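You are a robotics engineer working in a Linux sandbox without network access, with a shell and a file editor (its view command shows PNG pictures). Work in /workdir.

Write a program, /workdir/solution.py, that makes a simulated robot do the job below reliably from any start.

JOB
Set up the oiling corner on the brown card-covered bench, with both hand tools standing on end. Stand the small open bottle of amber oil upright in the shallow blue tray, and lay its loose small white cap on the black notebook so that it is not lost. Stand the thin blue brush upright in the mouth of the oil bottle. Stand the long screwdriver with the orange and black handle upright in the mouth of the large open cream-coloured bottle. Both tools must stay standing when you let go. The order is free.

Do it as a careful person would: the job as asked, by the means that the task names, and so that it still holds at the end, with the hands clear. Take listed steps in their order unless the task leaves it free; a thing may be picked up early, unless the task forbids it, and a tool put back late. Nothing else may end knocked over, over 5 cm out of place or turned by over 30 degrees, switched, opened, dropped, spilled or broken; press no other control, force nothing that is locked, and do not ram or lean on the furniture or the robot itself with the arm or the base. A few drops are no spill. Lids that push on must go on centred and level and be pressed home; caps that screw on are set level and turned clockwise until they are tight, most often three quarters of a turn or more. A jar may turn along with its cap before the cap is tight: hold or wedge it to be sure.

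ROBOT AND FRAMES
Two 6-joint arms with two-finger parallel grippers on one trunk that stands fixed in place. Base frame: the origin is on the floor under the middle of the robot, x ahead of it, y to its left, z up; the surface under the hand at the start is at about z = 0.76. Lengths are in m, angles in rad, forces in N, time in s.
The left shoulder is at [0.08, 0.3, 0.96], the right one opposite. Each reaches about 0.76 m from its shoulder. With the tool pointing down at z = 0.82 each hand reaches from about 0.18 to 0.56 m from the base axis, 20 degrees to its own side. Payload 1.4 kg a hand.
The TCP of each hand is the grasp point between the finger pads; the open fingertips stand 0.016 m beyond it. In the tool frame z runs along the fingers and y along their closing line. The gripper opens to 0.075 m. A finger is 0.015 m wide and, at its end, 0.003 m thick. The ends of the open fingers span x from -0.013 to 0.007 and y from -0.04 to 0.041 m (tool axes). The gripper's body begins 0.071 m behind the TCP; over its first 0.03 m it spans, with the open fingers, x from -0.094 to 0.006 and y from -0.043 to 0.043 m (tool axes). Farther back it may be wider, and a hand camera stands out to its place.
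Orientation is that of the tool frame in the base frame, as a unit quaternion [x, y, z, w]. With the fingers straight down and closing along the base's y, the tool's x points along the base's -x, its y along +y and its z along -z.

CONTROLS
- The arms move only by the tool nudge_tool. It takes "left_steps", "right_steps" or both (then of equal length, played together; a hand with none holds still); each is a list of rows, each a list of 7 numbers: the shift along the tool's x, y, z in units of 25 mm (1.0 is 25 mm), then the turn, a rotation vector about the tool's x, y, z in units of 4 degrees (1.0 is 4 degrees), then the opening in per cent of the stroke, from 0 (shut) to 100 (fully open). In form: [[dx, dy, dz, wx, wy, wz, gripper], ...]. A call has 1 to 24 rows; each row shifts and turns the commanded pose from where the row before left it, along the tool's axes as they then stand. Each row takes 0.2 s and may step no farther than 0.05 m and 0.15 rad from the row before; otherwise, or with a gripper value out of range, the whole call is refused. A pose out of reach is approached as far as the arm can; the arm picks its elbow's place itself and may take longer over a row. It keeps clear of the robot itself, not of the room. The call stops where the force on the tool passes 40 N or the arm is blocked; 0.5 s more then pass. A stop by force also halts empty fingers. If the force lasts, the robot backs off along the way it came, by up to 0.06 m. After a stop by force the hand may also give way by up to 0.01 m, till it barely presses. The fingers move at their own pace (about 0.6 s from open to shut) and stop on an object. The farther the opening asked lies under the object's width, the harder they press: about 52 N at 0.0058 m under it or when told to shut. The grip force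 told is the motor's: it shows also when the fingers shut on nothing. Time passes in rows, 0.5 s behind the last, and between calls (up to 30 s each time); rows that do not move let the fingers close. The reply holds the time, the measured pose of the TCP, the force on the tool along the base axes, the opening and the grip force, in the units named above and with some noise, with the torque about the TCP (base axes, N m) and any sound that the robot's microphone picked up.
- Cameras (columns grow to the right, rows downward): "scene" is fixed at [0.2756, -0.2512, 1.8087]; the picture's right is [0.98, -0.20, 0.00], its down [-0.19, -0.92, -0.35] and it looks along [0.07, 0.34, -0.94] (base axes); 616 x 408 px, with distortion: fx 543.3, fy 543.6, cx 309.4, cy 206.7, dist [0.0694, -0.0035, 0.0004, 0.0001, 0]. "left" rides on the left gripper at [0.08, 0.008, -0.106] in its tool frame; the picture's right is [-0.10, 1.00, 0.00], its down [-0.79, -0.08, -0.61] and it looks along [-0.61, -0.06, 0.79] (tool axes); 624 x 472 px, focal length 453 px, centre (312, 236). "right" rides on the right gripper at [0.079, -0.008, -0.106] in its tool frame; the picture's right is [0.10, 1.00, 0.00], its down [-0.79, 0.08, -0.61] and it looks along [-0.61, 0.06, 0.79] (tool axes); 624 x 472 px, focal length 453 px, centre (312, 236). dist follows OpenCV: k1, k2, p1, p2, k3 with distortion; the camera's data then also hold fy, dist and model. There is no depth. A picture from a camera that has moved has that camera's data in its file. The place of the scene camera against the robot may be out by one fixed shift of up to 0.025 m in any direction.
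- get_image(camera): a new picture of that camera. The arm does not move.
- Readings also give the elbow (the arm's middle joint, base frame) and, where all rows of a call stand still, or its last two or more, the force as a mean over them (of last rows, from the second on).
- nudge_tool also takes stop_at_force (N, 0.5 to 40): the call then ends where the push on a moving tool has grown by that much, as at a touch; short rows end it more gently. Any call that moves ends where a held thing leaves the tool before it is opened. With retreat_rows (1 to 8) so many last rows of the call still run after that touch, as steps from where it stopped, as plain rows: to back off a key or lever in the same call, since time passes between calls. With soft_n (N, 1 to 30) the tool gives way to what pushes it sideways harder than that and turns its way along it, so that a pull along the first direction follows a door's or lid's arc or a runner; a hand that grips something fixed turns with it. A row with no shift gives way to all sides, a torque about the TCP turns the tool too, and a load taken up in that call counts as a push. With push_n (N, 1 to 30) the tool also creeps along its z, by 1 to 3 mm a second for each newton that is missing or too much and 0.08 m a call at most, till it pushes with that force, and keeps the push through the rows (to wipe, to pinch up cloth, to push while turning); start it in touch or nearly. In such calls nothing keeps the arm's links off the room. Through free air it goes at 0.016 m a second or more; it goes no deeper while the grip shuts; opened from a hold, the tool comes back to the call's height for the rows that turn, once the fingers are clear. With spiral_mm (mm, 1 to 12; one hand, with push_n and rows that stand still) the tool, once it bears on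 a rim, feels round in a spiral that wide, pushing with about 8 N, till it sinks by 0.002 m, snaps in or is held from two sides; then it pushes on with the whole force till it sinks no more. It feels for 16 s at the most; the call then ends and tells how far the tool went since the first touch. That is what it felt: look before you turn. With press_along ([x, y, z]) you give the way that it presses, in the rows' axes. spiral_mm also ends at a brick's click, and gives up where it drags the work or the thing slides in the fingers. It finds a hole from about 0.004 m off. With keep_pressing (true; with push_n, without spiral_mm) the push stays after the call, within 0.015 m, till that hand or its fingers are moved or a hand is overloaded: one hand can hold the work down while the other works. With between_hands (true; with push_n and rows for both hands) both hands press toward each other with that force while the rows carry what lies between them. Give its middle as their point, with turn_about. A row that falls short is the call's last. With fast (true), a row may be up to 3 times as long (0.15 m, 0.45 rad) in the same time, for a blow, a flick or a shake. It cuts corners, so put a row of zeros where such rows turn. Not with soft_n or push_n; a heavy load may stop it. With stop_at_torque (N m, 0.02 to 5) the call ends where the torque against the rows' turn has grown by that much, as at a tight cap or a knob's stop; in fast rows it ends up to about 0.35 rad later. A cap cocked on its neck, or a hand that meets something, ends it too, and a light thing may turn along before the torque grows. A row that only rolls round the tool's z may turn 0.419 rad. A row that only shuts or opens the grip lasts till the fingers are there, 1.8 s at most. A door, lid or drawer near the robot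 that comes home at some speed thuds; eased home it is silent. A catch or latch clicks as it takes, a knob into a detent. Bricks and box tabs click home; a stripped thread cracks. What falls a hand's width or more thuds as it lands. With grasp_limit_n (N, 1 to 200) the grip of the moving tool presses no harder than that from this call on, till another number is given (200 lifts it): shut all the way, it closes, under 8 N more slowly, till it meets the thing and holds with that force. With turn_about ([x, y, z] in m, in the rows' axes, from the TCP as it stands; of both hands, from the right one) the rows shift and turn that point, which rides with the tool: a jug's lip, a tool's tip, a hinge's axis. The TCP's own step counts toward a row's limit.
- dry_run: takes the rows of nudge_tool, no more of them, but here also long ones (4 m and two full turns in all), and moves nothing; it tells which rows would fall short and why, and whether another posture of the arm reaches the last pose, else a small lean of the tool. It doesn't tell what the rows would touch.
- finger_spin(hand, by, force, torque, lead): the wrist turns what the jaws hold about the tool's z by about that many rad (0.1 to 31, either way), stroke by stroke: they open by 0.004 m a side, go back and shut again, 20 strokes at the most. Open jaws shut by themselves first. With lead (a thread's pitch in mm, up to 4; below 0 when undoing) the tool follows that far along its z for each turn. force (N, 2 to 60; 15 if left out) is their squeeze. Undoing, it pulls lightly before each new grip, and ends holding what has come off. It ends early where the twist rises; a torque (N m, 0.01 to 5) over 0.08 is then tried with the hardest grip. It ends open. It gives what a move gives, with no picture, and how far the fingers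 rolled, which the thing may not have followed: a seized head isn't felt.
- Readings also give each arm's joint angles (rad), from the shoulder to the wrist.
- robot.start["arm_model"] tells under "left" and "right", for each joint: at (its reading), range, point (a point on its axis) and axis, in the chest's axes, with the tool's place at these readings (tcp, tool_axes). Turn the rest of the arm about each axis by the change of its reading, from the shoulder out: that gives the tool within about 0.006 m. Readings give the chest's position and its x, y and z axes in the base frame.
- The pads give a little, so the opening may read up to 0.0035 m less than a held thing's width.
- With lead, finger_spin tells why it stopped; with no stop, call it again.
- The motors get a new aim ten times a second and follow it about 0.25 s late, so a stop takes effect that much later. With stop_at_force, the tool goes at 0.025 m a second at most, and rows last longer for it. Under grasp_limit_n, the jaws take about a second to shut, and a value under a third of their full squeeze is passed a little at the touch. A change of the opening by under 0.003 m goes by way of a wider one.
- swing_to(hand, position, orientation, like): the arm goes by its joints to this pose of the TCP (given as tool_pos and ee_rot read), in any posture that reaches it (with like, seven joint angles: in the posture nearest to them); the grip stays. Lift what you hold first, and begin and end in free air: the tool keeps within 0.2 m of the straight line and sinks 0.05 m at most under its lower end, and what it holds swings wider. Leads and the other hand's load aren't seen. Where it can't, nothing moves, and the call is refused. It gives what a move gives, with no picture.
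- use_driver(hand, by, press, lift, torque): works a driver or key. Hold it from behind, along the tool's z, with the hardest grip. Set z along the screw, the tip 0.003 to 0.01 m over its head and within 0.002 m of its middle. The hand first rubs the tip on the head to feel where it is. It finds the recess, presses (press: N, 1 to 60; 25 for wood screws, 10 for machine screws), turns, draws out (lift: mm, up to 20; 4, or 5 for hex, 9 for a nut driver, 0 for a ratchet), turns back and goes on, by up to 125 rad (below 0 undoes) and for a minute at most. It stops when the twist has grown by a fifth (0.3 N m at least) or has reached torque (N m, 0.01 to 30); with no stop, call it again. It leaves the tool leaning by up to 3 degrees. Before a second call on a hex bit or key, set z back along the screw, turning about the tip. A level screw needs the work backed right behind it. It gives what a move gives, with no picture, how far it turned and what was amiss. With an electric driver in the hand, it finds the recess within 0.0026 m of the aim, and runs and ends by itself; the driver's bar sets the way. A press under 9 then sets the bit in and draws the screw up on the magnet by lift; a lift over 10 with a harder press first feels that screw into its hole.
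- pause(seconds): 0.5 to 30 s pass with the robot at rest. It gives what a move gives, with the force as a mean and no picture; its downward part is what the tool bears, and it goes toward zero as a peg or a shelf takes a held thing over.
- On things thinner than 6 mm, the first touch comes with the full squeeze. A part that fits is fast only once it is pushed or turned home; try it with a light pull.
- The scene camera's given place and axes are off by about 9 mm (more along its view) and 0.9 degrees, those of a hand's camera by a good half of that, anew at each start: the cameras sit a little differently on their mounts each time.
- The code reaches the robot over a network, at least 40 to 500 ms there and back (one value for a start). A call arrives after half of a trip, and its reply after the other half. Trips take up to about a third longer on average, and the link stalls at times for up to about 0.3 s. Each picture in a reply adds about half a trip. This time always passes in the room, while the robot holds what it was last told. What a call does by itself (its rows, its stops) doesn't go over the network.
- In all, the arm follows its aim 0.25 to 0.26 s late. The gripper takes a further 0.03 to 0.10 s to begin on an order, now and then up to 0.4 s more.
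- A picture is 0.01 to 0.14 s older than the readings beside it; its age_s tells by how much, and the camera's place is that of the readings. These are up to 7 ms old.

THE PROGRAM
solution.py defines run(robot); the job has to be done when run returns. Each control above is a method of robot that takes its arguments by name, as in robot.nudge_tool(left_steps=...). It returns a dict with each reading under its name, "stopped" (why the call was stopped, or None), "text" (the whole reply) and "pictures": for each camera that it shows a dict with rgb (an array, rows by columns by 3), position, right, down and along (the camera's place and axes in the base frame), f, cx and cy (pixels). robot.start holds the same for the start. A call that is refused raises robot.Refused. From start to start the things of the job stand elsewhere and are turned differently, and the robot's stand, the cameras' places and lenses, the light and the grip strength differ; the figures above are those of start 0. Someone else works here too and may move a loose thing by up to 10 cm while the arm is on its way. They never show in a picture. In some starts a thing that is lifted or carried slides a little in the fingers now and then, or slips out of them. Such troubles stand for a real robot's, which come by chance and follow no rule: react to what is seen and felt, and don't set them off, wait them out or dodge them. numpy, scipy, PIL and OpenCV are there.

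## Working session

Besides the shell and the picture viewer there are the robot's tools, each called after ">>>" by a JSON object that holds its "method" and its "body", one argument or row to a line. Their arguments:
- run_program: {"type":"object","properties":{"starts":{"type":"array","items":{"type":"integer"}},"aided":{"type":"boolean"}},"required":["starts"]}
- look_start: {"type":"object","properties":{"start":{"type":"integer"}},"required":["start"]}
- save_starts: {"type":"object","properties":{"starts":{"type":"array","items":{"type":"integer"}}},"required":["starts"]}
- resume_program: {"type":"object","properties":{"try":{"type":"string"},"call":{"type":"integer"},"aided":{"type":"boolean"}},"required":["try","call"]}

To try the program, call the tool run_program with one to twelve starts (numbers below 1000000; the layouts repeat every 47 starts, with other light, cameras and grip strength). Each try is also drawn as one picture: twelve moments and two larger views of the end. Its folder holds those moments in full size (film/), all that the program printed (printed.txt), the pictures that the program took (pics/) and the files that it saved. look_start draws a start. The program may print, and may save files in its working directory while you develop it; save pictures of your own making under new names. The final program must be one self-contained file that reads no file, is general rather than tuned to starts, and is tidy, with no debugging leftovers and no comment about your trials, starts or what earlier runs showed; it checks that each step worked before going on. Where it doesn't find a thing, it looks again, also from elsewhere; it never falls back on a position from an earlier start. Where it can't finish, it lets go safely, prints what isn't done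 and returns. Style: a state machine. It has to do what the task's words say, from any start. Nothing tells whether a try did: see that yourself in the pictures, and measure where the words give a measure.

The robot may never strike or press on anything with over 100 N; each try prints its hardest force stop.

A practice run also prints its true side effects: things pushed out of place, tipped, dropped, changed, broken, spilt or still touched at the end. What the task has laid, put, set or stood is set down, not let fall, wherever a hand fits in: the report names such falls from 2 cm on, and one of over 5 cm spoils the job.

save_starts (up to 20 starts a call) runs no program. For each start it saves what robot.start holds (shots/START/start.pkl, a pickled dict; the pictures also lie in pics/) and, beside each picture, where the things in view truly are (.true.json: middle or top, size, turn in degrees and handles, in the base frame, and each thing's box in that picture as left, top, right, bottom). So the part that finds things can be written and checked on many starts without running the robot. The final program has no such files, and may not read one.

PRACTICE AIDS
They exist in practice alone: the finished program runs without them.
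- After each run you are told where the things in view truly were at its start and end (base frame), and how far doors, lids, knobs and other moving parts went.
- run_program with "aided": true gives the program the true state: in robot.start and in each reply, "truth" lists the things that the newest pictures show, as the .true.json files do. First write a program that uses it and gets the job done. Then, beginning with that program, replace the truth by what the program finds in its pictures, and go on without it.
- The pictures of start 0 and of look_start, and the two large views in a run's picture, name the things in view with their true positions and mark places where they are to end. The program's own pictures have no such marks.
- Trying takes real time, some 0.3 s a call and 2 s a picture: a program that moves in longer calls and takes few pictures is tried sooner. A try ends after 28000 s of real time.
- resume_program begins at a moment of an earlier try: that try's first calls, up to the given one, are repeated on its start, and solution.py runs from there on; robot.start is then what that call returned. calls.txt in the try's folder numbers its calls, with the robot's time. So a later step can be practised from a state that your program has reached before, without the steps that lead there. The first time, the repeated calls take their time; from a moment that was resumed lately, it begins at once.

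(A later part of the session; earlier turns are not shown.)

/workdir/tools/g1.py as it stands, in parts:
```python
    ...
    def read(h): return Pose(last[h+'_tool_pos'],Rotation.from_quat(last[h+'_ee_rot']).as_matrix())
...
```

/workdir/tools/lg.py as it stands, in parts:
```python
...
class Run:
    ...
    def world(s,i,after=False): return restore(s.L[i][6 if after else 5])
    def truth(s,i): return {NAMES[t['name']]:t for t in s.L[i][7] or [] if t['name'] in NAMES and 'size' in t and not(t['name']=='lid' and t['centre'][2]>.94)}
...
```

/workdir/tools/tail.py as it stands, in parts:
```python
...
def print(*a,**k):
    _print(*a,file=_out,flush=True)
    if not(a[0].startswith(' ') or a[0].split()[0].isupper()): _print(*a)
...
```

```bash
cd /workdir; cat src/d_world.py
```

```text
# ------------------------------------------------------- what is known so far

ROBOT_BLOCKS = [(Pose([0.041, 0, 0]), 0.248, 0.874, 0.0, 0.862), (Pose(), 0.06, 0.06, 0.03, 2.0)]
# The room behind the things of the job is unknown and walled off: each wall's direction, distance from them and top.
WALLS = [(spin(2, 0.0), 0.095, 2.0), (spin(2, -0.44), 0.058, 0.97)]
ON_BENCH = np.array([0.02, 0.02, 0.001, 0.006, 0.006, 0.4])
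LYING = np.array([0.02, 0.02, 0.001, 0.012, 0.012, 0.4])
IN_HAND = np.array([0.004, 0.004, 0.004, 0.05, 0.05, 0.05])
SLACK = np.radians([0.15, 0.15, 0.2, 0.25, 0.25, 0.3])
# How much further than usual a hand keeps from things while nothing is known of its errors.
WIDEST_MARGIN = 0.05
# How much more than a sure score a thing needs where it was not expected, and how much less just where it was.
FIRST_SIGHT, FAINT = 0.07, 0.15
TOOLS = ("brush", "screwdriver")
END_FOR_END = {"brush": Pose([0, 0, 0], spin(2, np.pi)), "screwdriver": Pose([-0.102, 0, 0], spin(2, np.pi))}
JOB_THINGS = ("tray", "notebook", "glue", "oil", "cap") + TOOLS

# The things that a picture has measured, those that it shows to be there, and those that it shows to be gone.
Sighting = collections.namedtuple("Sighting", "measured there gone")


def reading_pose(readings, hand):
    return Pose(readings[hand + "_tool_pos"], Rotation.from_quat(readings[hand + "_ee_rot"]).as_matrix())


class Obstacles:
    """Upright prisms and balls."""

    def __init__(self, blocks, balls):
        self.blocks, self.balls = blocks, np.vstack([NO_BALLS] + balls).astype(np.float32)

    def distance(self, points):
        """From each point to the nearest obstacle; below 0 inside one."""
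        x, y, z = np.ascontiguousarray(np.moveaxis(points, -1, 0), np.float32)
        nearest = np.ones(x.shape, np.float32)
        for pose, length, width, corner, top in self.blocks:
            dx, dy, yaw = x - float(pose.p[0]), y - float(pose.p[1]), np.arctan2(pose.r[1, 0], pose.r[0, 0])
            c, s = float(np.cos(yaw)), float(np.sin(yaw))
            a, b = np.abs(c * dx + s * dy) - (length / 2 - corner), np.abs(c * dy - s * dx) - (width / 2 - corner)
            level = np.sqrt(np.maximum(a, 0) ** 2 + np.maximum(b, 0) ** 2) + np.minimum(np.maximum(a, b), 0) - corner
            high = z - float(top)
            outside = np.sqrt(np.maximum(level, 0) ** 2 + np.maximum(high, 0) ** 2)
            nearest = np.minimum(nearest, outside + np.minimum(np.maximum(level, high), 0))
        for bx, by, bz, radius in self.balls:
            nearest = np.minimum(nearest, np.sqrt((x - bx) ** 2 + (y - by) ** 2 + (z - bz) ** 2) - radius)
        return nearest

    def hide(self, eye, points):
        """Whether the line of sight from each eye to each point is blocked, or nearly so."""
        way = eye[..., None, :] - points
        reach = np.minimum(norm(way) - 0.03, 0.4)[..., None] * np.linspace(0.14, 1, 26) ** 2
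        gaps = self.distance(points[..., None, :] + reach[..., None] * unit(way)[..., None, :])
        return (gaps < np.minimum(0.15 * reach, 0.004)).any(-1)


class World:
    """A Kalman filter over the things' poses and the errors of the arms and cameras, fed with outlines."""

    def __init__(self, start):
        self.state, self.index, self.spread = {"scene": camera_of(start["pictures"]["scene"])}, {}, np.zeros((0, 0))
        self.mounts = {hand: reading_pose(start, hand).inverse() @ camera_of(start["pictures"][hand]) for hand in SIDE}
        self.kinds, self.cards, self.held, self.carried = {}, {}, {}, set()
        self.q, self.width, self.taken_from, self.mishaps = {}, {}, [np.array([0.52, -0.12, BENCH])], []
        self.bench_edges = self.glue_home = None
        self.allowance = 0.0
        self.follow(start)
        self.unlearn()

    def unlearn(self):
        """Go back to knowing only roughly where the things are and what errors the arms and cameras have."""
        self.margins = dict.fromkeys(SIDE, WIDEST_MARGIN)
        self.put("scene", self["scene"], [0.014] * 6)
        for name in self.kinds:
            self.place(name, self[name])
        for hand in SIDE:
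            self.put(hand + " mount", self.mounts[hand], [0.005] * 3 + [0.007] * 3)
            self.put(hand + " joints", np.zeros(6), [0.015, 0.02, 0.03, 0.035, 0.035, 0.035])
            self.put(hand + " slack", np.zeros(6), SLACK)
            self.put(hand + " foot", np.zeros(3), [0.005] * 3)
            # Over the bench the joints' errors show in the hand's attitude, but hardly in its position.
            foot, joints, mix = self.index[hand + " foot"], self.index[hand + " joints"], np.eye(len(self.spread))
            mix[np.ix_(foot, joints)] = -self.over_bench(hand, 0.3).rates(hand + " fingers", self.state)[:3, joints]
            self.spread = mix @ self.spread @ mix.T

    def over_bench(self, hand, aside):
        """A copy of the world with a hand pointing down just over the bench."""
        trial = copy.copy(self)
        trial.q = {hand: backward(hand, Pose([0.4, aside * SIDE[hand], 0.885], spin(1, np.pi)))}
        return trial

    def unsure(self, camera):
        """Whether this is the camera of a hand whose errors are not well known yet."""
        return self.margins.get(camera, 0) > 0.004

    def __getitem__(self, name):
        return self.state[name]

    def put(self, name, value, spread):
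        """Set one part of the state and forget what was known of it."""
        if name not in self.index:
            self.index[name] = len(self.spread) + np.arange(len(spread))
            self.spread = np.pad(self.spread, (0, len(spread)))
        k = self.index[name]
        self.state[name] = value
        self.spread[k, :] = self.spread[:, k] = 0
        self.spread[k, k] = np.square(spread)

    def free(self, name):
        """Whether a thing is held or is a tool on end, so that it may be anywhere in height and tilt."""
        return self.holder(name) is not None or name in TOOLS and name in self.kinds and self[name].r[2, 0] < -0.7

    def place(self, name, pose, scale=1.0):
        self.kinds.setdefault(name, KINDS[name])
        self.state[name] = pose
        self.put(name, pose, (IN_HAND if self.free(name) else LYING if name in TOOLS else ON_BENCH) * scale)

    def stand(self, name, pose):
        """Expect a tool on end in its bottle, where only the end of the brush shows."""
        self.kinds[name] = BRUSH_END_ONLY if name == "brush" else KINDS[name]
        self.place(name, pose, 1.5)

    def forget(self, name):
        self.kinds.pop(name, None)

    def imagine(self, name, pose, scale=1.0):
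        """A copy of the world with one thing elsewhere."""
        trial = copy.copy(self)
        trial.state, trial.spread = dict(self.state), self.spread.copy()
        trial.place(name, pose, scale)
        return trial

    def floor_at(self, point, name):
        """The height of what a thing would rest on here."""
        for support, height in (("notebook", NOTEBOOK_TOP), ("tray", TRAY_FLOOR)):
            if support in self.kinds and name in ("cap", "oil") + TOOLS and self.inside(support, point[None])[0]:
                return BENCH + height
        return BENCH

    def inside(self, name, points, margin=0.0):
        """Whether points lie over a thing, at least margin from its edge."""
        half = np.array(self.kinds[name].blocks[0][:2]) / 2 - margin
        return (np.abs(self[name].to_local(points)[..., :2]) < half).all(-1)

    def outline_bench(self):
        """What lies between the things, as they stand at first, is known to be bench."""
        corners = [self[name].to_world(kind.points) for name, kind in self.kinds.items()]
        self.bench_edges = ConvexHull(np.vstack(corners + [discs((0, 0.1)) + [0.4, 0, 0]])[:, :2]).equations

    def beyond_bench(self, points):
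        return (points[..., :2] @ self.bench_edges[:, :2].T + self.bench_edges[:, 2]).max(-1)

    # ---- the arms

    def follow(self, readings):
        """Take over new readings; held things go along with the hands."""
        for hand in SIDE:
            self.q[hand], self.width[hand] = backward(hand, reading_pose(readings, hand)), readings[hand + "_width"]
        for hand, (name, grip) in self.held.items():
            pose = self.tcp(hand) @ grip
            if norm(pose.p - self[name].p) > 0.001:
                self.carried.add(name)
            self.state[name] = pose

    def holder(self, name):
        return next((hand for hand, (held, _) in self.held.items() if held == name), None)

    def trackable(self, camera, name):
        """Whether enough shows of a thing that may be held; if not, it is taken to stay as it was gripped."""
        return self.holder(name) is None or name in TOOLS or name == "oil" and self.holder(name) != camera

    def between_fingers(self, hand, pose):
        """Whether the held thing's axis would pass between the fingers if it had this pose."""
        grip = self.tcp(hand).inverse() @ pose
        axis = grip.r[:, 0 if self.held[hand][0] in TOOLS else 2]
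        return abs(grip.p[1] + axis[1] * (axis @ (PINCH - grip.p))) < 0.005

    def take(self, hand, name, grip):
        """Note a thing as held. A tool is round, so its z may be taken to point back along the fingers."""
        if name in TOOLS:
            side = unit(np.cross(-UP, grip.r[:, 0]))
            grip = Pose(grip.p, np.c_[grip.r[:, 0], side, np.cross(grip.r[:, 0], side)])
        self.taken_from.append(self[name].p)
        self.held[hand], self.kinds[name] = (name, grip), KINDS[name]
        self.place(name, self.tcp(hand) @ grip)

    def tcp(self, hand, q=None, state=None):
        """Where the hand truly is at joint readings q."""
        state, q = state or self.state, self.q[hand] if q is None else q
        return forward(hand, q + state[hand + " joints"] + state[hand + " slack"])[0].shifted(state[hand + " foot"])

    def joints_for(self, hand, tcp):
        return backward(hand, tcp.shifted(-self[hand + " foot"])) - self[hand + " joints"] - self[hand + " slack"]

    def load_balls(self, name, grip):
        balls = self.kinds[name].balls
        return np.c_[grip.to_world(balls[:, :3]), balls[:, 3]]

    def tool_balls(self, hand):
        load = self.load_balls(*self.held[hand]) if hand in self.held else NO_BALLS
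        return np.vstack([hand_balls(self.width[hand]), load])

    def arm_balls(self, hand, q, tool_balls):
        middles, radii = arm_balls(hand, q + self[hand + " joints"] + self[hand + " slack"], tool_balls)
        return middles + self[hand + " foot"], radii

    def obstacles(self, without=(), arms=(), reserved=NO_BALLS, walls=WALLS, margin=0.0):
        """What the arms must keep clear of; without the walls, what blocks the view."""
        blocks, balls = list(ROBOT_BLOCKS), [reserved]
        resting = [self[name].p for name in JOB_THINGS if name in self.kinds and not self.free(name)]
        known = np.array(self.taken_from + resting)
        for r, distance, top in walls:
            middle = r[:, 0] * ((known @ r[:, 0]).max() + distance - margin / 2 + 0.5)
            blocks.append((Pose(middle, r), 1.0, 3.0, 0.0, top + margin / 2))
        for name, kind in self.kinds.items():
            pose = self[name]
            if name in without or self.holder(name) not in (None,) + tuple(arms):
                continue
            if kind.blocks and self.holder(name) is None:
                growth = np.array([2, 2, 1, 0.5]) * margin + [0, 0, 0, pose.p[2]]
                blocks += [(pose, *(block + growth).tolist()) for block in kind.blocks]
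            else:
                balls.append(self.load_balls(name, pose) + [0, 0, 0, margin])
        for hand in arms:
            balls.append(np.column_stack(self.arm_balls(hand, self.q[hand], hand_balls(self.width[hand]))))
        return Obstacles(blocks, balls)

    # ---- the filter

    def pose_of(self, part, state):
        """The pose of a thing, a camera or a pair of fingers."""
        hand, _, what = part.partition(" ")
        if hand not in SIDE:
            return state[part]
        tcp = self.tcp(hand, state=state)
        return tcp if what == "fingers" else tcp @ state[hand + " mount"]

    def rates(self, part, state):
        """How a part's pose changes with the state."""
        rates, hand = np.zeros((6, len(self.spread))), part.partition(" ")[0]
        if hand not in SIDE:
            rates[:, self.index[part]] = np.eye(6)
            return rates
        pose, tcp = self.pose_of(part, state), self.tcp(hand, state=state)
        turned = self.tcp(hand, self.q[hand] + 1e-4 * np.eye(6), state) @ (tcp.inverse() @ pose)
        by_joint = np.c_[turned.p - pose.p, Rotation.from_matrix(turned.r @ pose.r.T).as_rotvec()].T / 1e-4
        rates[:, self.index[hand + " joints"]] = rates[:, self.index[hand + " slack"]] = by_joint
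        rates[:3, self.index[hand + " foot"]] = np.eye(3)
        if part == hand:
            rates[:, self.index[hand + " mount"]] = np.kron(np.eye(2), tcp.r)
        return rates

    def doubt(self, camera, part):
        """Standard deviation of a part's position as seen from a camera."""
        lever = self.pose_of(part, self.state).p - self.pose_of(camera, self.state).p
        own, seen = self.rates(camera, self.state), self.rates(part, self.state)
        rates = seen[:3] - own[:3] - np.cross(own[3:].T, lever).T
        return np.sqrt(np.linalg.eigvalsh(rates @ self.spread @ rates.T).max())

    def solve(self, camera, view, edges):
        """The likeliest state given the edges, its covariance, and how surprising it is."""
        state, step, eye = self.state, np.zeros(len(self.spread)), np.eye(len(self.spread))
        for leniency in (300, 100, 8, 3, 2, 2):
            eyepose, own = self.pose_of(camera, state), self.rates(camera, state)
            rows, misses = [], []
            for part, (points, normals, pixels) in edges.items():
                pose = self.pose_of(part, state)
                placed = pose.to_world(points)
                local = eyepose.to_local(placed)
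                depth = np.maximum(local[:, 2:], 0.02)
                miss = ((local @ view.lens.T)[:, :2] / depth - pixels) * normals
                pull = np.c_[normals, -(normals * local[:, :2] / depth).sum(1)] * view.focal / depth @ eyepose.r.T
                row = (np.c_[pull, np.cross(placed - pose.p, pull)] @ self.rates(part, state)
                       - np.c_[pull, np.cross(placed - eyepose.p, pull)] @ own)
                noise = np.hypot(0.5, self.kinds.get(part, FINGERS).rough * view.focal / depth[:, 0])
                weight = np.sqrt(0.2 / (noise ** 2 + (miss.sum(1) / leniency) ** 2))
                rows.append(row * weight[:, None])
                misses.append(miss.sum(1) * weight)
            rows, misses = np.vstack(rows), np.concatenate(misses)
            spread = np.linalg.solve(eye + self.spread @ rows.T @ rows, self.spread)
            wanted = rows @ step - misses
            step = spread @ rows.T @ wanted
            state = {name: value.moved(step[self.index[name]]) if isinstance(value, Pose)
                     else value + step[self.index[name]] for name, value in self.state.items()}
        return state, (spread + spread.T) / 2, step @ rows.T @ (wanted - rows @ step)

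    def view(self, camera, picture):
        """Prepare a picture; a hand's picture also brings that arm's newest pose."""
        if camera in SIDE:
            self.q[camera] = backward(camera, camera_of(picture) @ self.mounts[camera].inverse())
            self.put(camera + " slack", np.zeros(6), SLACK)
        for hand, (name, grip) in self.held.items():
            if hand == camera or name in self.carried:
                self.place(name, self.tcp(hand) @ grip)
        self.carried.clear()
        view = View(picture, self.pose_of(camera, self.state))
        if camera in SIDE and self.width[camera] > STROKE - 0.002 and self.doubt(camera, camera + " fingers") > 0.0008:
            self.find_fingers(camera, view)
        for hull in gripper_hulls(self.width[camera]) if camera in SIDE else []:
            view.cover(self.tcp(camera).to_world(hull))
        for hand in SIDE if camera == "scene" else []:
            for middle, radius in zip(*self.arm_balls(hand, self.q[hand], self.tool_balls(hand))):
                view.cover(middle + discs((0, 2 * radius + 0.01)))
        self.cards[camera] = view.judge_tones(self.cards.get(camera))
        return view

    def find_fingers(self, hand, view):
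        """Learn how a hand's camera sits on its mount from where the open fingertips are in its picture."""
        view.judge_tones(self.cards.get(hand))
        tcp, reach = self.tcp(hand), 3.5 * self.doubt(hand, hand + " fingers")
        depths = np.linspace(-0.7, 0.7, 9)[:, None] * reach * unit(tcp.p - view.camera.p)
        score, pose = max((view.search(FINGERS, tcp.shifted(depth), reach, 0, view.camera.r) for depth in depths),
                          key=lambda item: item[0])
        if score > FINGERS.sure:
            self.absorb(hand, view, {hand + " fingers": pose})

    def sight(self, camera, view, name):
        """Let the view know what may hide a thing."""
        view.blockers = self.obstacles([name], [hand for hand in SIDE if camera in SIDE and hand != camera], walls=())

    def unclaimed(self, name, points):
        """Whether a thing could lie at these points, given the others."""
        free = (points[:, 0] > 0.15) & (points[:, 0] < 0.82) & (np.abs(points[:, 1]) < 0.45)
        if name not in JOB_THINGS:
            near = [norm(points - self[other].p) < 0.3 for other in JOB_THINGS if other in self.kinds]
            free &= np.any(near, 0) & (points[:, 0] > 0.3)
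        for other, kind in self.kinds.items():
            bears = other in ("notebook", "tray") and name in ("cap", "oil") + TOOLS
            if other != name and kind.blocks and not bears and self.holder(other) is None:
                free &= ~self.inside(other, points, 0.005)
        return free

    def seek(self, view, name, anywhere):
        """Search a picture for a thing lying on the bench, near where it was or anywhere."""
        kind, plain = KINDS[name], copy.copy(view)
        middle, reach = ((0.5, 0.0), (0.35, 0.45)) if anywhere else (self[name].p[:2], 0.13)
        plain.blockers, plain.least_shown = None, 0.75
        _, pose = plain.search(kind, Pose([*middle, BENCH + kind.rest]), reach, np.pi,
                               allowed=lambda points: self.unclaimed(name, points))
        plain.blockers, plain.least_shown = view.blockers, 0.6 if name in JOB_THINGS else 0.33
        return plain.search(kind, pose.shifted(UP * (self.floor_at(pose.p, name) - BENCH)), 0.01, 0.1)

    def match(self, camera, view, name):
        """Search a picture for a thing near where it should be: score, pose, and the share of it in sight."""
        kind, pose = self.kinds[name], self[name]
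        if view.camera.to_local(pose.to_world(kind.points))[:, 2].min() < 0.03:
            return 0.0, pose, 0.0
        shown = view.shown(kind, pose)
        if shown < 0.2:
            return 0.0, pose, shown
        reach = min(3 * self.doubt(camera, name) + 0.008, 0.08)
        if self.free(name):
            way = unit(pose.p - view.camera.p)
            across = unit(np.cross(view.camera.r[:, 1], way))
            reach = (0.007 if self.holder(name) == camera else reach + 0.008, reach + 0.008)
            score, found = view.search(kind, pose, reach, 0.3, np.c_[across, np.cross(way, across), way])
            return score * (self.holder(name) != camera or self.between_fingers(camera, found)), found, shown
        heights = self.margins[camera] * np.array([0, -0.25, 0.25, -0.5, 0.5]) if self.unsure(camera) else [0.0]
        swing = 0.5 if name in ("glue", "brush") else 0.15
        score, found = max((view.search(kind, pose.shifted(UP * height), reach, swing) for height in heights),
                           key=lambda item: item[0])
        if name in TOOLS and shown > 0.7 and not self.unsure(camera):
            flipped_score, flipped = view.search(kind, found @ END_FOR_END[name], 0.012, 0.1)
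            if view.evidence(kind, flipped) > view.evidence(kind, found) + (0.12 if camera == "scene" else 0.05):
                score, found = flipped_score, flipped
        return score, found, shown

    def absorb(self, camera, view, matches):
        """Update the state with matched outlines. A thing that disagrees with the rest has been moved; if the camera
        is unsure itself, the thing is rather taken to be mismatched and left out."""
        def edges_at(poses, reach):
            found = {}
            for part, pose in poses.items():
                if part in self.kinds:
                    self.sight(camera, view, part)
                found[part] = view.edges(self.kinds.get(part, FINGERS), pose, reach)
            return {part: edges for part, edges in found.items() if len(edges[0]) >= 8}

        def loosened(name):
            trial = self.imagine(name, matches[name], 3 if self.free(name) else 1)
            return trial.solve(camera, view, edges)[2], name, trial

        edges = edges_at(matches, 1.5)
        if not edges:
            return
        state, _, surprise = self.solve(camera, view, edges)
        while surprise > 25 and set(edges) <= set(self.kinds):
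            less, name, trial = min(map(loosened, edges), key=lambda item: item[0])
            if less > surprise - 10:
                break
            if not self.unsure(camera):
                self.state, self.spread = trial.state, trial.spread
            elif len(edges) > 1:
                del edges[name]
            else:
                return
            state, _, surprise = self.solve(camera, view, edges)
        view.camera = self.pose_of(camera, state)
        edges = edges_at({part: self.pose_of(part, state) for part in edges}, 0.6)
        if edges and surprise < 60:
            self.state, self.spread, _ = self.solve(camera, view, edges)
        view.camera = self.pose_of(camera, self.state)

    def observe(self, camera, picture, missing=()):
        """Learn from a picture, in which the missing things are sought everywhere."""
        view, matches, faint, gone = self.view(camera, picture), {}, set(), set()
        for name in KINDS:
            self.sight(camera, view, name)
            if name in missing:
                score, pose = self.seek(view, name, True)
                moved, shown = score > KINDS[name].sure + FIRST_SIGHT, 0
                score *= moved
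            elif name in self.kinds and self.trackable(camera, name):
                score, pose, shown = self.match(camera, view, name)
                moved = score > self.kinds[name].sure and pose.r[:, 0] @ self[name].r[:, 0] < 0
                doubtful = score < self.kinds[name].sure + FIRST_SIGHT and name in JOB_THINGS and not self.free(name)
                unmistakable = name in ("notebook", "tray") and not self.unsure(camera)
                if doubtful and (shown > 0.7 and camera == "scene" or shown > 0.45 and unmistakable):
                    other_score, other_pose = self.seek(view, name, False)
                    if other_score > max(KINDS[name].sure + FIRST_SIGHT, score + 0.2):
                        score, pose, moved = other_score, other_pose, True
            else:
                continue
            if moved:
                self.kinds[name] = KINDS[name]
                self.place(name, pose)
            if score > self.kinds.get(name, KINDS[name]).sure:
                matches[name] = pose
            elif shown > 0.2 and score > self.kinds[name].sure - FAINT and norm(pose.p - self[name].p) < 0.005:
                faint.add(name)
            elif shown > 0.45:
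                gone.add(name)
        self.absorb(camera, view, matches)
        if camera in SIDE and matches:
            trial = self.over_bench(camera, 0.0)
            doubt = np.median([trial.doubt(camera + " fingers", name) for name in self.kinds])
            self.margins[camera] = np.clip(7 * (doubt - 0.0037), 0, WIDEST_MARGIN)
        for hand, (name, grip) in list(self.held.items()):
            if name not in matches or not self.between_fingers(hand, self[name]):
                self.state[name] = self.tcp(hand) @ grip
            self.held[hand] = (name, self.tcp(hand).inverse() @ self[name])
        return Sighting(set(matches), set(matches) | faint, gone)
```

```bash
cd /workdir/tools; export OMP_NUM_THREADS=1 OPENBLAS_NUM_THREADS=1; python t_truth.py 031_start3008; cat > t_seq.py <<'E'
exec(open('/workdir/tools/lg.py').read())
R=Run(sys.argv[1]); a,b=int(sys.argv[2]),int(sys.argv[3]); names=sys.argv[4].split(',')
for i in range(a,b+1):
    T=R.truth(i); W=R.world(i,True)
    print('L%d c%d %s'%(i,R.L[i][1],R.L[i][2]),' | '.join('%s T%s y%.0f t%s E%s'%(n,np.round(T[n]['centre'],3),T[n]['yaw'],T[n].get('tilt'),W[n].p.round(3) if n in W.kinds else None) for n in names if n in T))
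E
python t_seq.py 031_start3008 36 58 tray,oil,brush
```

```text
031_start3008
  L11 c30 survey/None screwdriver [ 0.272 -0.091  0.775 90.   ] d [ 22. -71.  -2.   0.]
  L46 c165 choose/brush oil [  0.402   0.01    0.814 -98.   ] d [-15.   2.   0.  -3.]
  L46 c165 choose/brush tray [ 0.397  0.011  0.769 84.   ] d [-23.   1.   0.  -6.]
  L50 c180 grasp/oil brush [  0.404   0.006   0.849 -89.   ] d [ 0. -2. 24.  7.]
  L51 c183 carry/oil brush [  0.387  -0.001   0.864 -81.   ] d [-17.  -7.  15.   8.]
  L55 c202 choose/oil brush [  0.392   0.003   0.825 -70.   ] d [  5.   4. -39.  11.]
  L62 c223 grasp/brush oil [  0.393   0.004   0.814 -99.   ] d [ 2. -1.  0. -5.]
  L67 c243 choose/brush oil [   0.403    0.011    0.814 -102.   ] d [10.  7.  0. -3.]
  L78 c289 choose/brush oil [   0.416    0.019    0.814 -105.   ] d [13.  8.  0. -3.]
  L78 c289 choose/brush tray [ 0.406  0.013  0.769 87.   ] d [9. 2. 0. 3.]
  L83 c308 carry/oil brush [ 0.337 -0.019  0.773 44.   ] d [-55. -22. -48. -92.]
  L84 c309 align/oil brush [ 0.324 -0.011  0.767 53.   ] d [-13.   8.  -6.   9.]
  END oil-tray [ 1. -1.] cap-nb [-1. -2. 13.] brush [ 2.  1. 11.] 90 scr [-1.  0. 84.] 89
L36 c112 scene tray T[0.42  0.01  0.769] y90 t0 E[0.423 0.014 0.762] | oil T[0.417 0.008 0.814] y-95 t0 E[0.421 0.014 0.766] | brush T[0.353 0.061 0.796] y67 t2 E[0.352 0.053 0.794]
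L37 c126 scene tray T[0.42  0.01  0.769] y90 t0 E[0.423 0.014 0.762] | oil T[0.417 0.008 0.814] y-95 t0 E[0.421 0.014 0.766] | brush T[0.352 0.055 0.766] y67 t3 E[0.35  0.047 0.765]
L38 c128 scene tray T[0.42  0.01  0.769] y90 t0 E[0.423 0.014 0.762] | oil T[0.417 0.008 0.814] y-95 t0 E[0.421 0.014 0.766] | brush T[0.352 0.055 0.766] y67 t3 E[0.35  0.047 0.765]
L39 c129 right tray T[0.42  0.01  0.769] y90 t0 E[0.423 0.014 0.762] | oil T[0.417 0.008 0.814] y-95 t0 E[0.421 0.014 0.766] | brush T[0.352 0.055 0.766] y67 t3 E[0.35  0.047 0.765]
L40 c131 right tray T[0.42  0.01  0.769] y90 t0 E[0.423 0.014 0.762] | oil T[0.417 0.008 0.814] y-95 t0 E[0.421 0.014 0.766] | brush T[0.352 0.055 0.766] y67 t3 E[0.35  0.048 0.765]
L41 c137 right tray T[0.42  0.01  0.769] y90 t0 E[0.423 0.014 0.762] | oil T[0.417 0.008 0.814] y-95 t0 E[0.421 0.014 0.766] | brush T[0.352 0.056 0.804] y66 t2 E[0.35  0.048 0.806]
L42 c143 right tray T[0.42  0.01  0.769] y90 t0 E[0.423 0.014 0.762] | oil T[0.417 0.008 0.814] y-95 t0 E[0.421 0.014 0.766] | brush T[0.415 0.015 0.94 ] y66 t90 E[0.421 0.021 0.952]
L43 c144 scene tray T[0.42  0.01  0.769] y90 t0 E[0.423 0.014 0.762] | oil T[0.417 0.008 0.814] y-95 t0 E[0.421 0.014 0.766] | brush T[0.415 0.015 0.94 ] y66 t90 E[0.421 0.021 0.952]
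L44 c146 left tray T[0.42  0.01  0.769] y90 t0 E[0.423 0.014 0.762] | oil T[0.417 0.008 0.814] y-95 t0 E[0.421 0.014 0.766] | brush T[0.415 0.015 0.94 ] y65 t90 E[0.422 0.017 0.952]
L45 c148 left tray T[0.42  0.01  0.769] y90 t0 E[0.423 0.014 0.762] | oil T[0.417 0.008 0.814] y-95 t0 E[0.421 0.014 0.766] | brush T[0.415 0.015 0.94 ] y65 t90 E[0.421 0.02  0.953]
L46 c165 scene tray T[0.397 0.011 0.769] y84 t1 E[0.401 0.014 0.761] | oil T[0.402 0.01  0.814] y-98 t1 E[0.422 0.014 0.766] | brush T[0.404 0.008 0.825] y-96 t93 E[0.412 0.018 0.837]
L47 c167 scene tray T[0.397 0.011 0.769] y84 t1 E[0.401 0.014 0.761] | oil T[0.402 0.01  0.814] y-98 t1 E[0.422 0.014 0.766] | brush T[0.404 0.008 0.825] y-96 t93 E[0.412 0.018 0.837]
L48 c168 left tray T[0.397 0.011 0.769] y84 t1 E[0.401 0.014 0.761] | oil T[0.402 0.01  0.814] y-98 t1 E[0.422 0.014 0.766] | brush T[0.404 0.008 0.825] y-96 t93 E[0.411 0.015 0.84 ]
L49 c171 left tray T[0.397 0.011 0.769] y84 t1 E[0.401 0.013 0.761] | oil T[0.402 0.01  0.814] y-98 t1 E[0.422 0.014 0.766] | brush T[0.404 0.008 0.825] y-96 t93 E[0.411 0.014 0.84 ]
L50 c180 left tray T[0.397 0.011 0.769] y84 t0 E[0.401 0.013 0.762] | oil T[0.403 0.007 0.838] y-98 t1 E[0.418 0.016 0.789] | brush T[0.404 0.006 0.849] y-89 t94 E[0.411 0.014 0.84 ]
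L51 c183 left tray T[0.397 0.011 0.769] y84 t0 E[0.401 0.013 0.762] | oil T[0.386 0.    0.854] y-93 t1 E[0.404 0.011 0.805] | brush T[ 0.387 -0.001  0.864] y-81 t94 E[0.411 0.014 0.84 ]
L52 c184 scene tray T[0.397 0.011 0.769] y84 t0 E[0.401 0.013 0.762] | oil T[0.386 0.    0.854] y-93 t1 E[0.404 0.011 0.805] | brush T[ 0.387 -0.001  0.864] y-81 t94 E[0.411 0.014 0.84 ]
L53 c187 right tray T[0.397 0.011 0.769] y84 t0 E[0.402 0.014 0.762] | oil T[0.386 0.    0.854] y-93 t1 E[0.4   0.009 0.799] | brush T[ 0.387 -0.001  0.864] y-81 t94 E[0.412 0.014 0.84 ]
L54 c189 right tray T[0.397 0.011 0.769] y84 t0 E[0.402 0.013 0.762] | oil T[0.386 0.    0.853] y-93 t1 E[0.4   0.009 0.799] | brush T[ 0.387 -0.001  0.864] y-81 t94 E[0.412 0.014 0.84 ]
L55 c202 scene tray T[0.397 0.011 0.769] y84 t0 E[0.402 0.014 0.762] | oil T[0.391 0.005 0.814] y-94 t0 E[0.398 0.01  0.766] | brush T[0.392 0.003 0.825] y-70 t96 E[0.412 0.014 0.84 ]
L56 c203 scene tray T[0.397 0.011 0.769] y84 t0 E[0.402 0.014 0.762] | oil T[0.391 0.005 0.814] y-94 t0 E[0.398 0.01  0.766] | brush T[0.392 0.003 0.825] y-70 t96 E[0.412 0.014 0.84 ]
L57 c205 left tray T[0.397 0.011 0.769] y84 t0 E[0.402 0.014 0.762] | oil T[0.391 0.005 0.814] y-94 t0 E[0.398 0.01  0.766] | brush T[0.392 0.003 0.825] y-70 t96 E[0.412 0.014 0.84 ]
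L58 c207 left tray T[0.397 0.011 0.769] y84 t0 E[0.402 0.014 0.762] | oil T[0.391 0.005 0.814] y-94 t0 E[0.398 0.01  0.766] | brush T[0.392 0.003 0.825] y-70 t96 E[0.412 0.014 0.84 ]
```

View /workdir/runs/031_start3008/film.png

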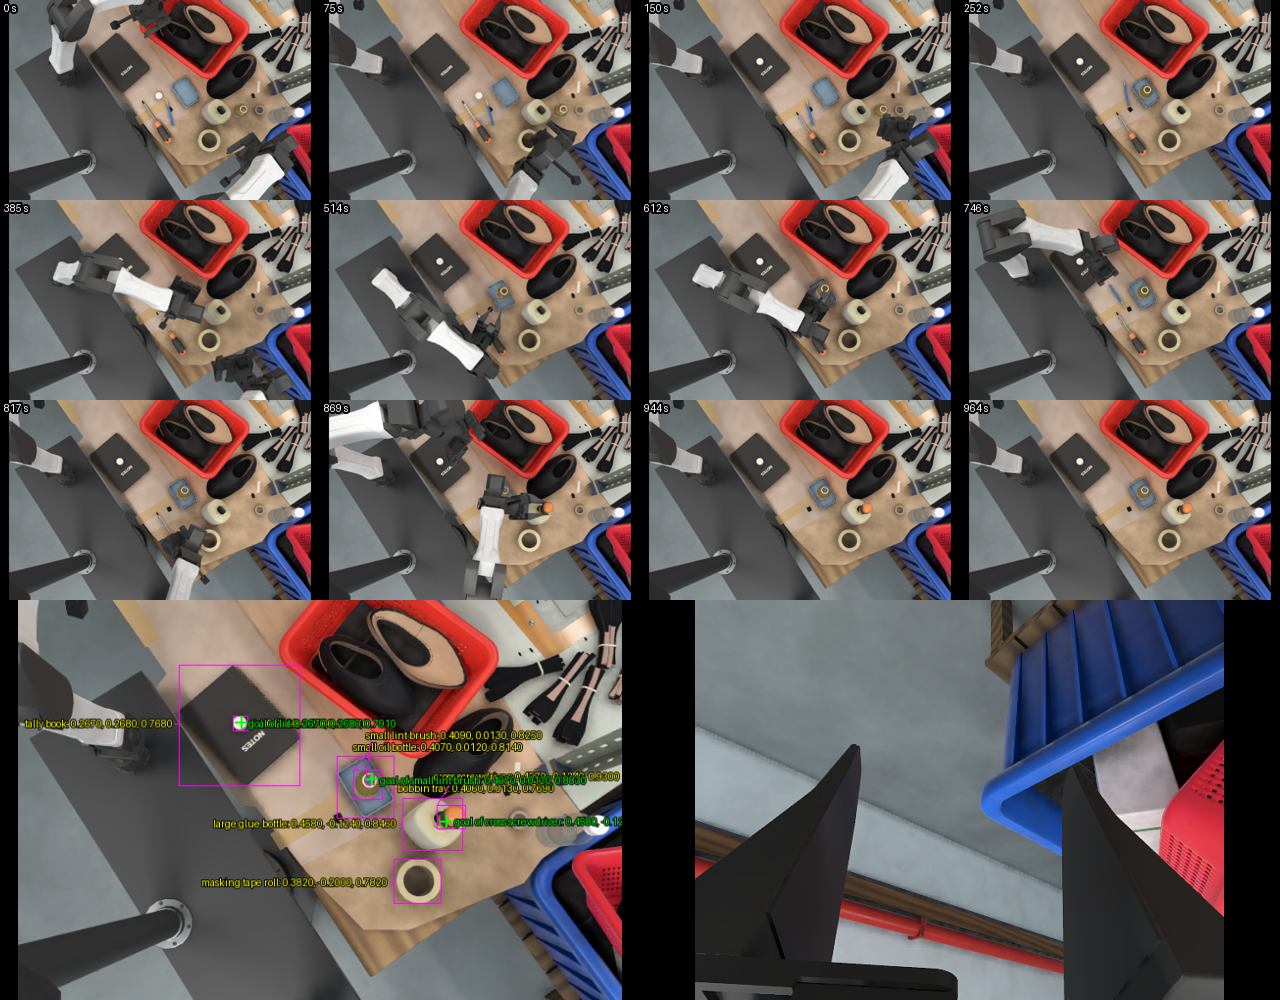

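```bash
cd /workdir/tools; export OMP_NUM_THREADS=1 OPENBLAS_NUM_THREADS=1; cat t_path.py; sed -n 148,168p ../runs/031_start3008/calls.txt | cut -c1-200; python - <<'E'
exec(open('/workdir/tools/lg.py').read())
R=Run('031_start3008')
for e in R.log:
    if e[0]=='reply' and 150<=e[1]<=166:
        k=e[2]; a=e[3]; h='right' if 'right_steps' in k else 'left'
        print(e[1],h,len(k[h+'_steps']),{x:y for x,y in k.items() if 'steps' not in x},'t%.1f'%a['time'],np.round(a[h+'_tool_pos'],4),np.round(a[h+'_ft_force'],1),a[h+'_width'],a['stopped'])
E
```

```text
exec(open('/workdir/tools/lg.py').read())
R=Run(sys.argv[1]); a,b=int(sys.argv[2]),int(sys.argv[3]); prev={}
for e in R.log:
    if a<=e[1]<=b:
        if e[0]=='reply':
            h='left' if 'left_steps' in e[2] else 'right'; r=e[3]; print('c',e[1],h[0],len(e[2][h+'_steps']),'tcp',np.array(r[h+'_tool_pos']),'w',r[h+'_width'],'g',r[h+'_gripper_force'],'F',r[h+'_ft_force'],'STOP' if r['stopped'] else '',[l for l in r['text'].split('\n') if 'sound' in l.lower()])
        if e[0]=='look':
            for t in e[7] or []:
                n=NAMES.get(t['name'])
                if n in('oil','glue') and prev.get(n)!=t['centre']: print('   c',e[1],n,t['centre'],t['size']); prev[n]=t['centre']
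148 294.8 s get_image
149 296.4 s nudge_tool
150 297.2 s nudge_tool
151 298.2 s nudge_tool
152 299.4 s nudge_tool
153 301.0 s nudge_tool
154 302.3 s nudge_tool
155 303.6 s nudge_tool
156 304.9 s nudge_tool
157 306.4 s nudge_tool
158 307.6 s nudge_tool
159 313.3 s nudge_tool
160 315.8 s nudge_tool
161 319.3 s nudge_tool
162 322.6 s nudge_tool
163 327.1 s nudge_tool
164 331.0 s nudge_tool
165 331.2 s get_image
166 342.7 s nudge_tool
167 342.9 s get_image
168 343.4 s get_image
150 right 1 {} t297.2 [0.397 0.021 0.986] [ 0.   3.4 -1.3] 0.0076 None
151 right 1 {} t298.2 [0.395 0.021 0.983] [1.4 5.3 0.2] 0.0076 None
152 right 3 {} t299.4 [0.396 0.021 0.967] [0.6 0.8 3.6] 0.0076 None
153 right 3 {} t301.0 [0.396 0.022 0.945] [-1.  -1.4  1.7] 0.0076 None
154 right 3 {} t302.3 [0.397 0.022 0.927] [-0.3  0.6  1.7] 0.0076 None
155 right 3 {} t303.6 [0.396 0.023 0.906] [-0.1  1.5  0.8] 0.0076 None
156 right 3 {} t304.9 [0.396 0.024 0.889] [-1.1  0.   3.4] 0.0076 None
157 right 4 {} t306.4 [0.398 0.022 0.879] [-1.4 -0.9  2.4] 0.0076 None
158 right 3 {} t307.6 [0.397 0.024 0.878] [-1.4 -4.3  1. ] 0.0076 None
159 right 1 {'grasp_limit_n': 200} t313.3 [0.397 0.024 0.878] [-0.5 -2.5  0.4] 0.0104 None
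160 right 9 {} t315.8 [0.347 0.037 0.902] [ 2.   0.  -3.3] 0.0104 None
161 left 14 {} t319.3 [0.388 0.41  1.002] [6.3 2.  1.2] 0.0748 None
162 left 13 {} t322.6 [0.24  0.521 1.038] [2.9 2.5 2.1] 0.0748 None
163 right 17 {} t327.1 [ 0.424 -0.325  1.021] [5.6 2.4 2.5] 0.0336 None
164 right 16 {} t331.0 [ 0.241 -0.519  1.041] [ 3.  -1.3  1.5] 0.0336 None
166 left 22 {} t342.7 [ 0.372 -0.011  0.867] [-0.7  1.9  2.1] 0.0748 None
```

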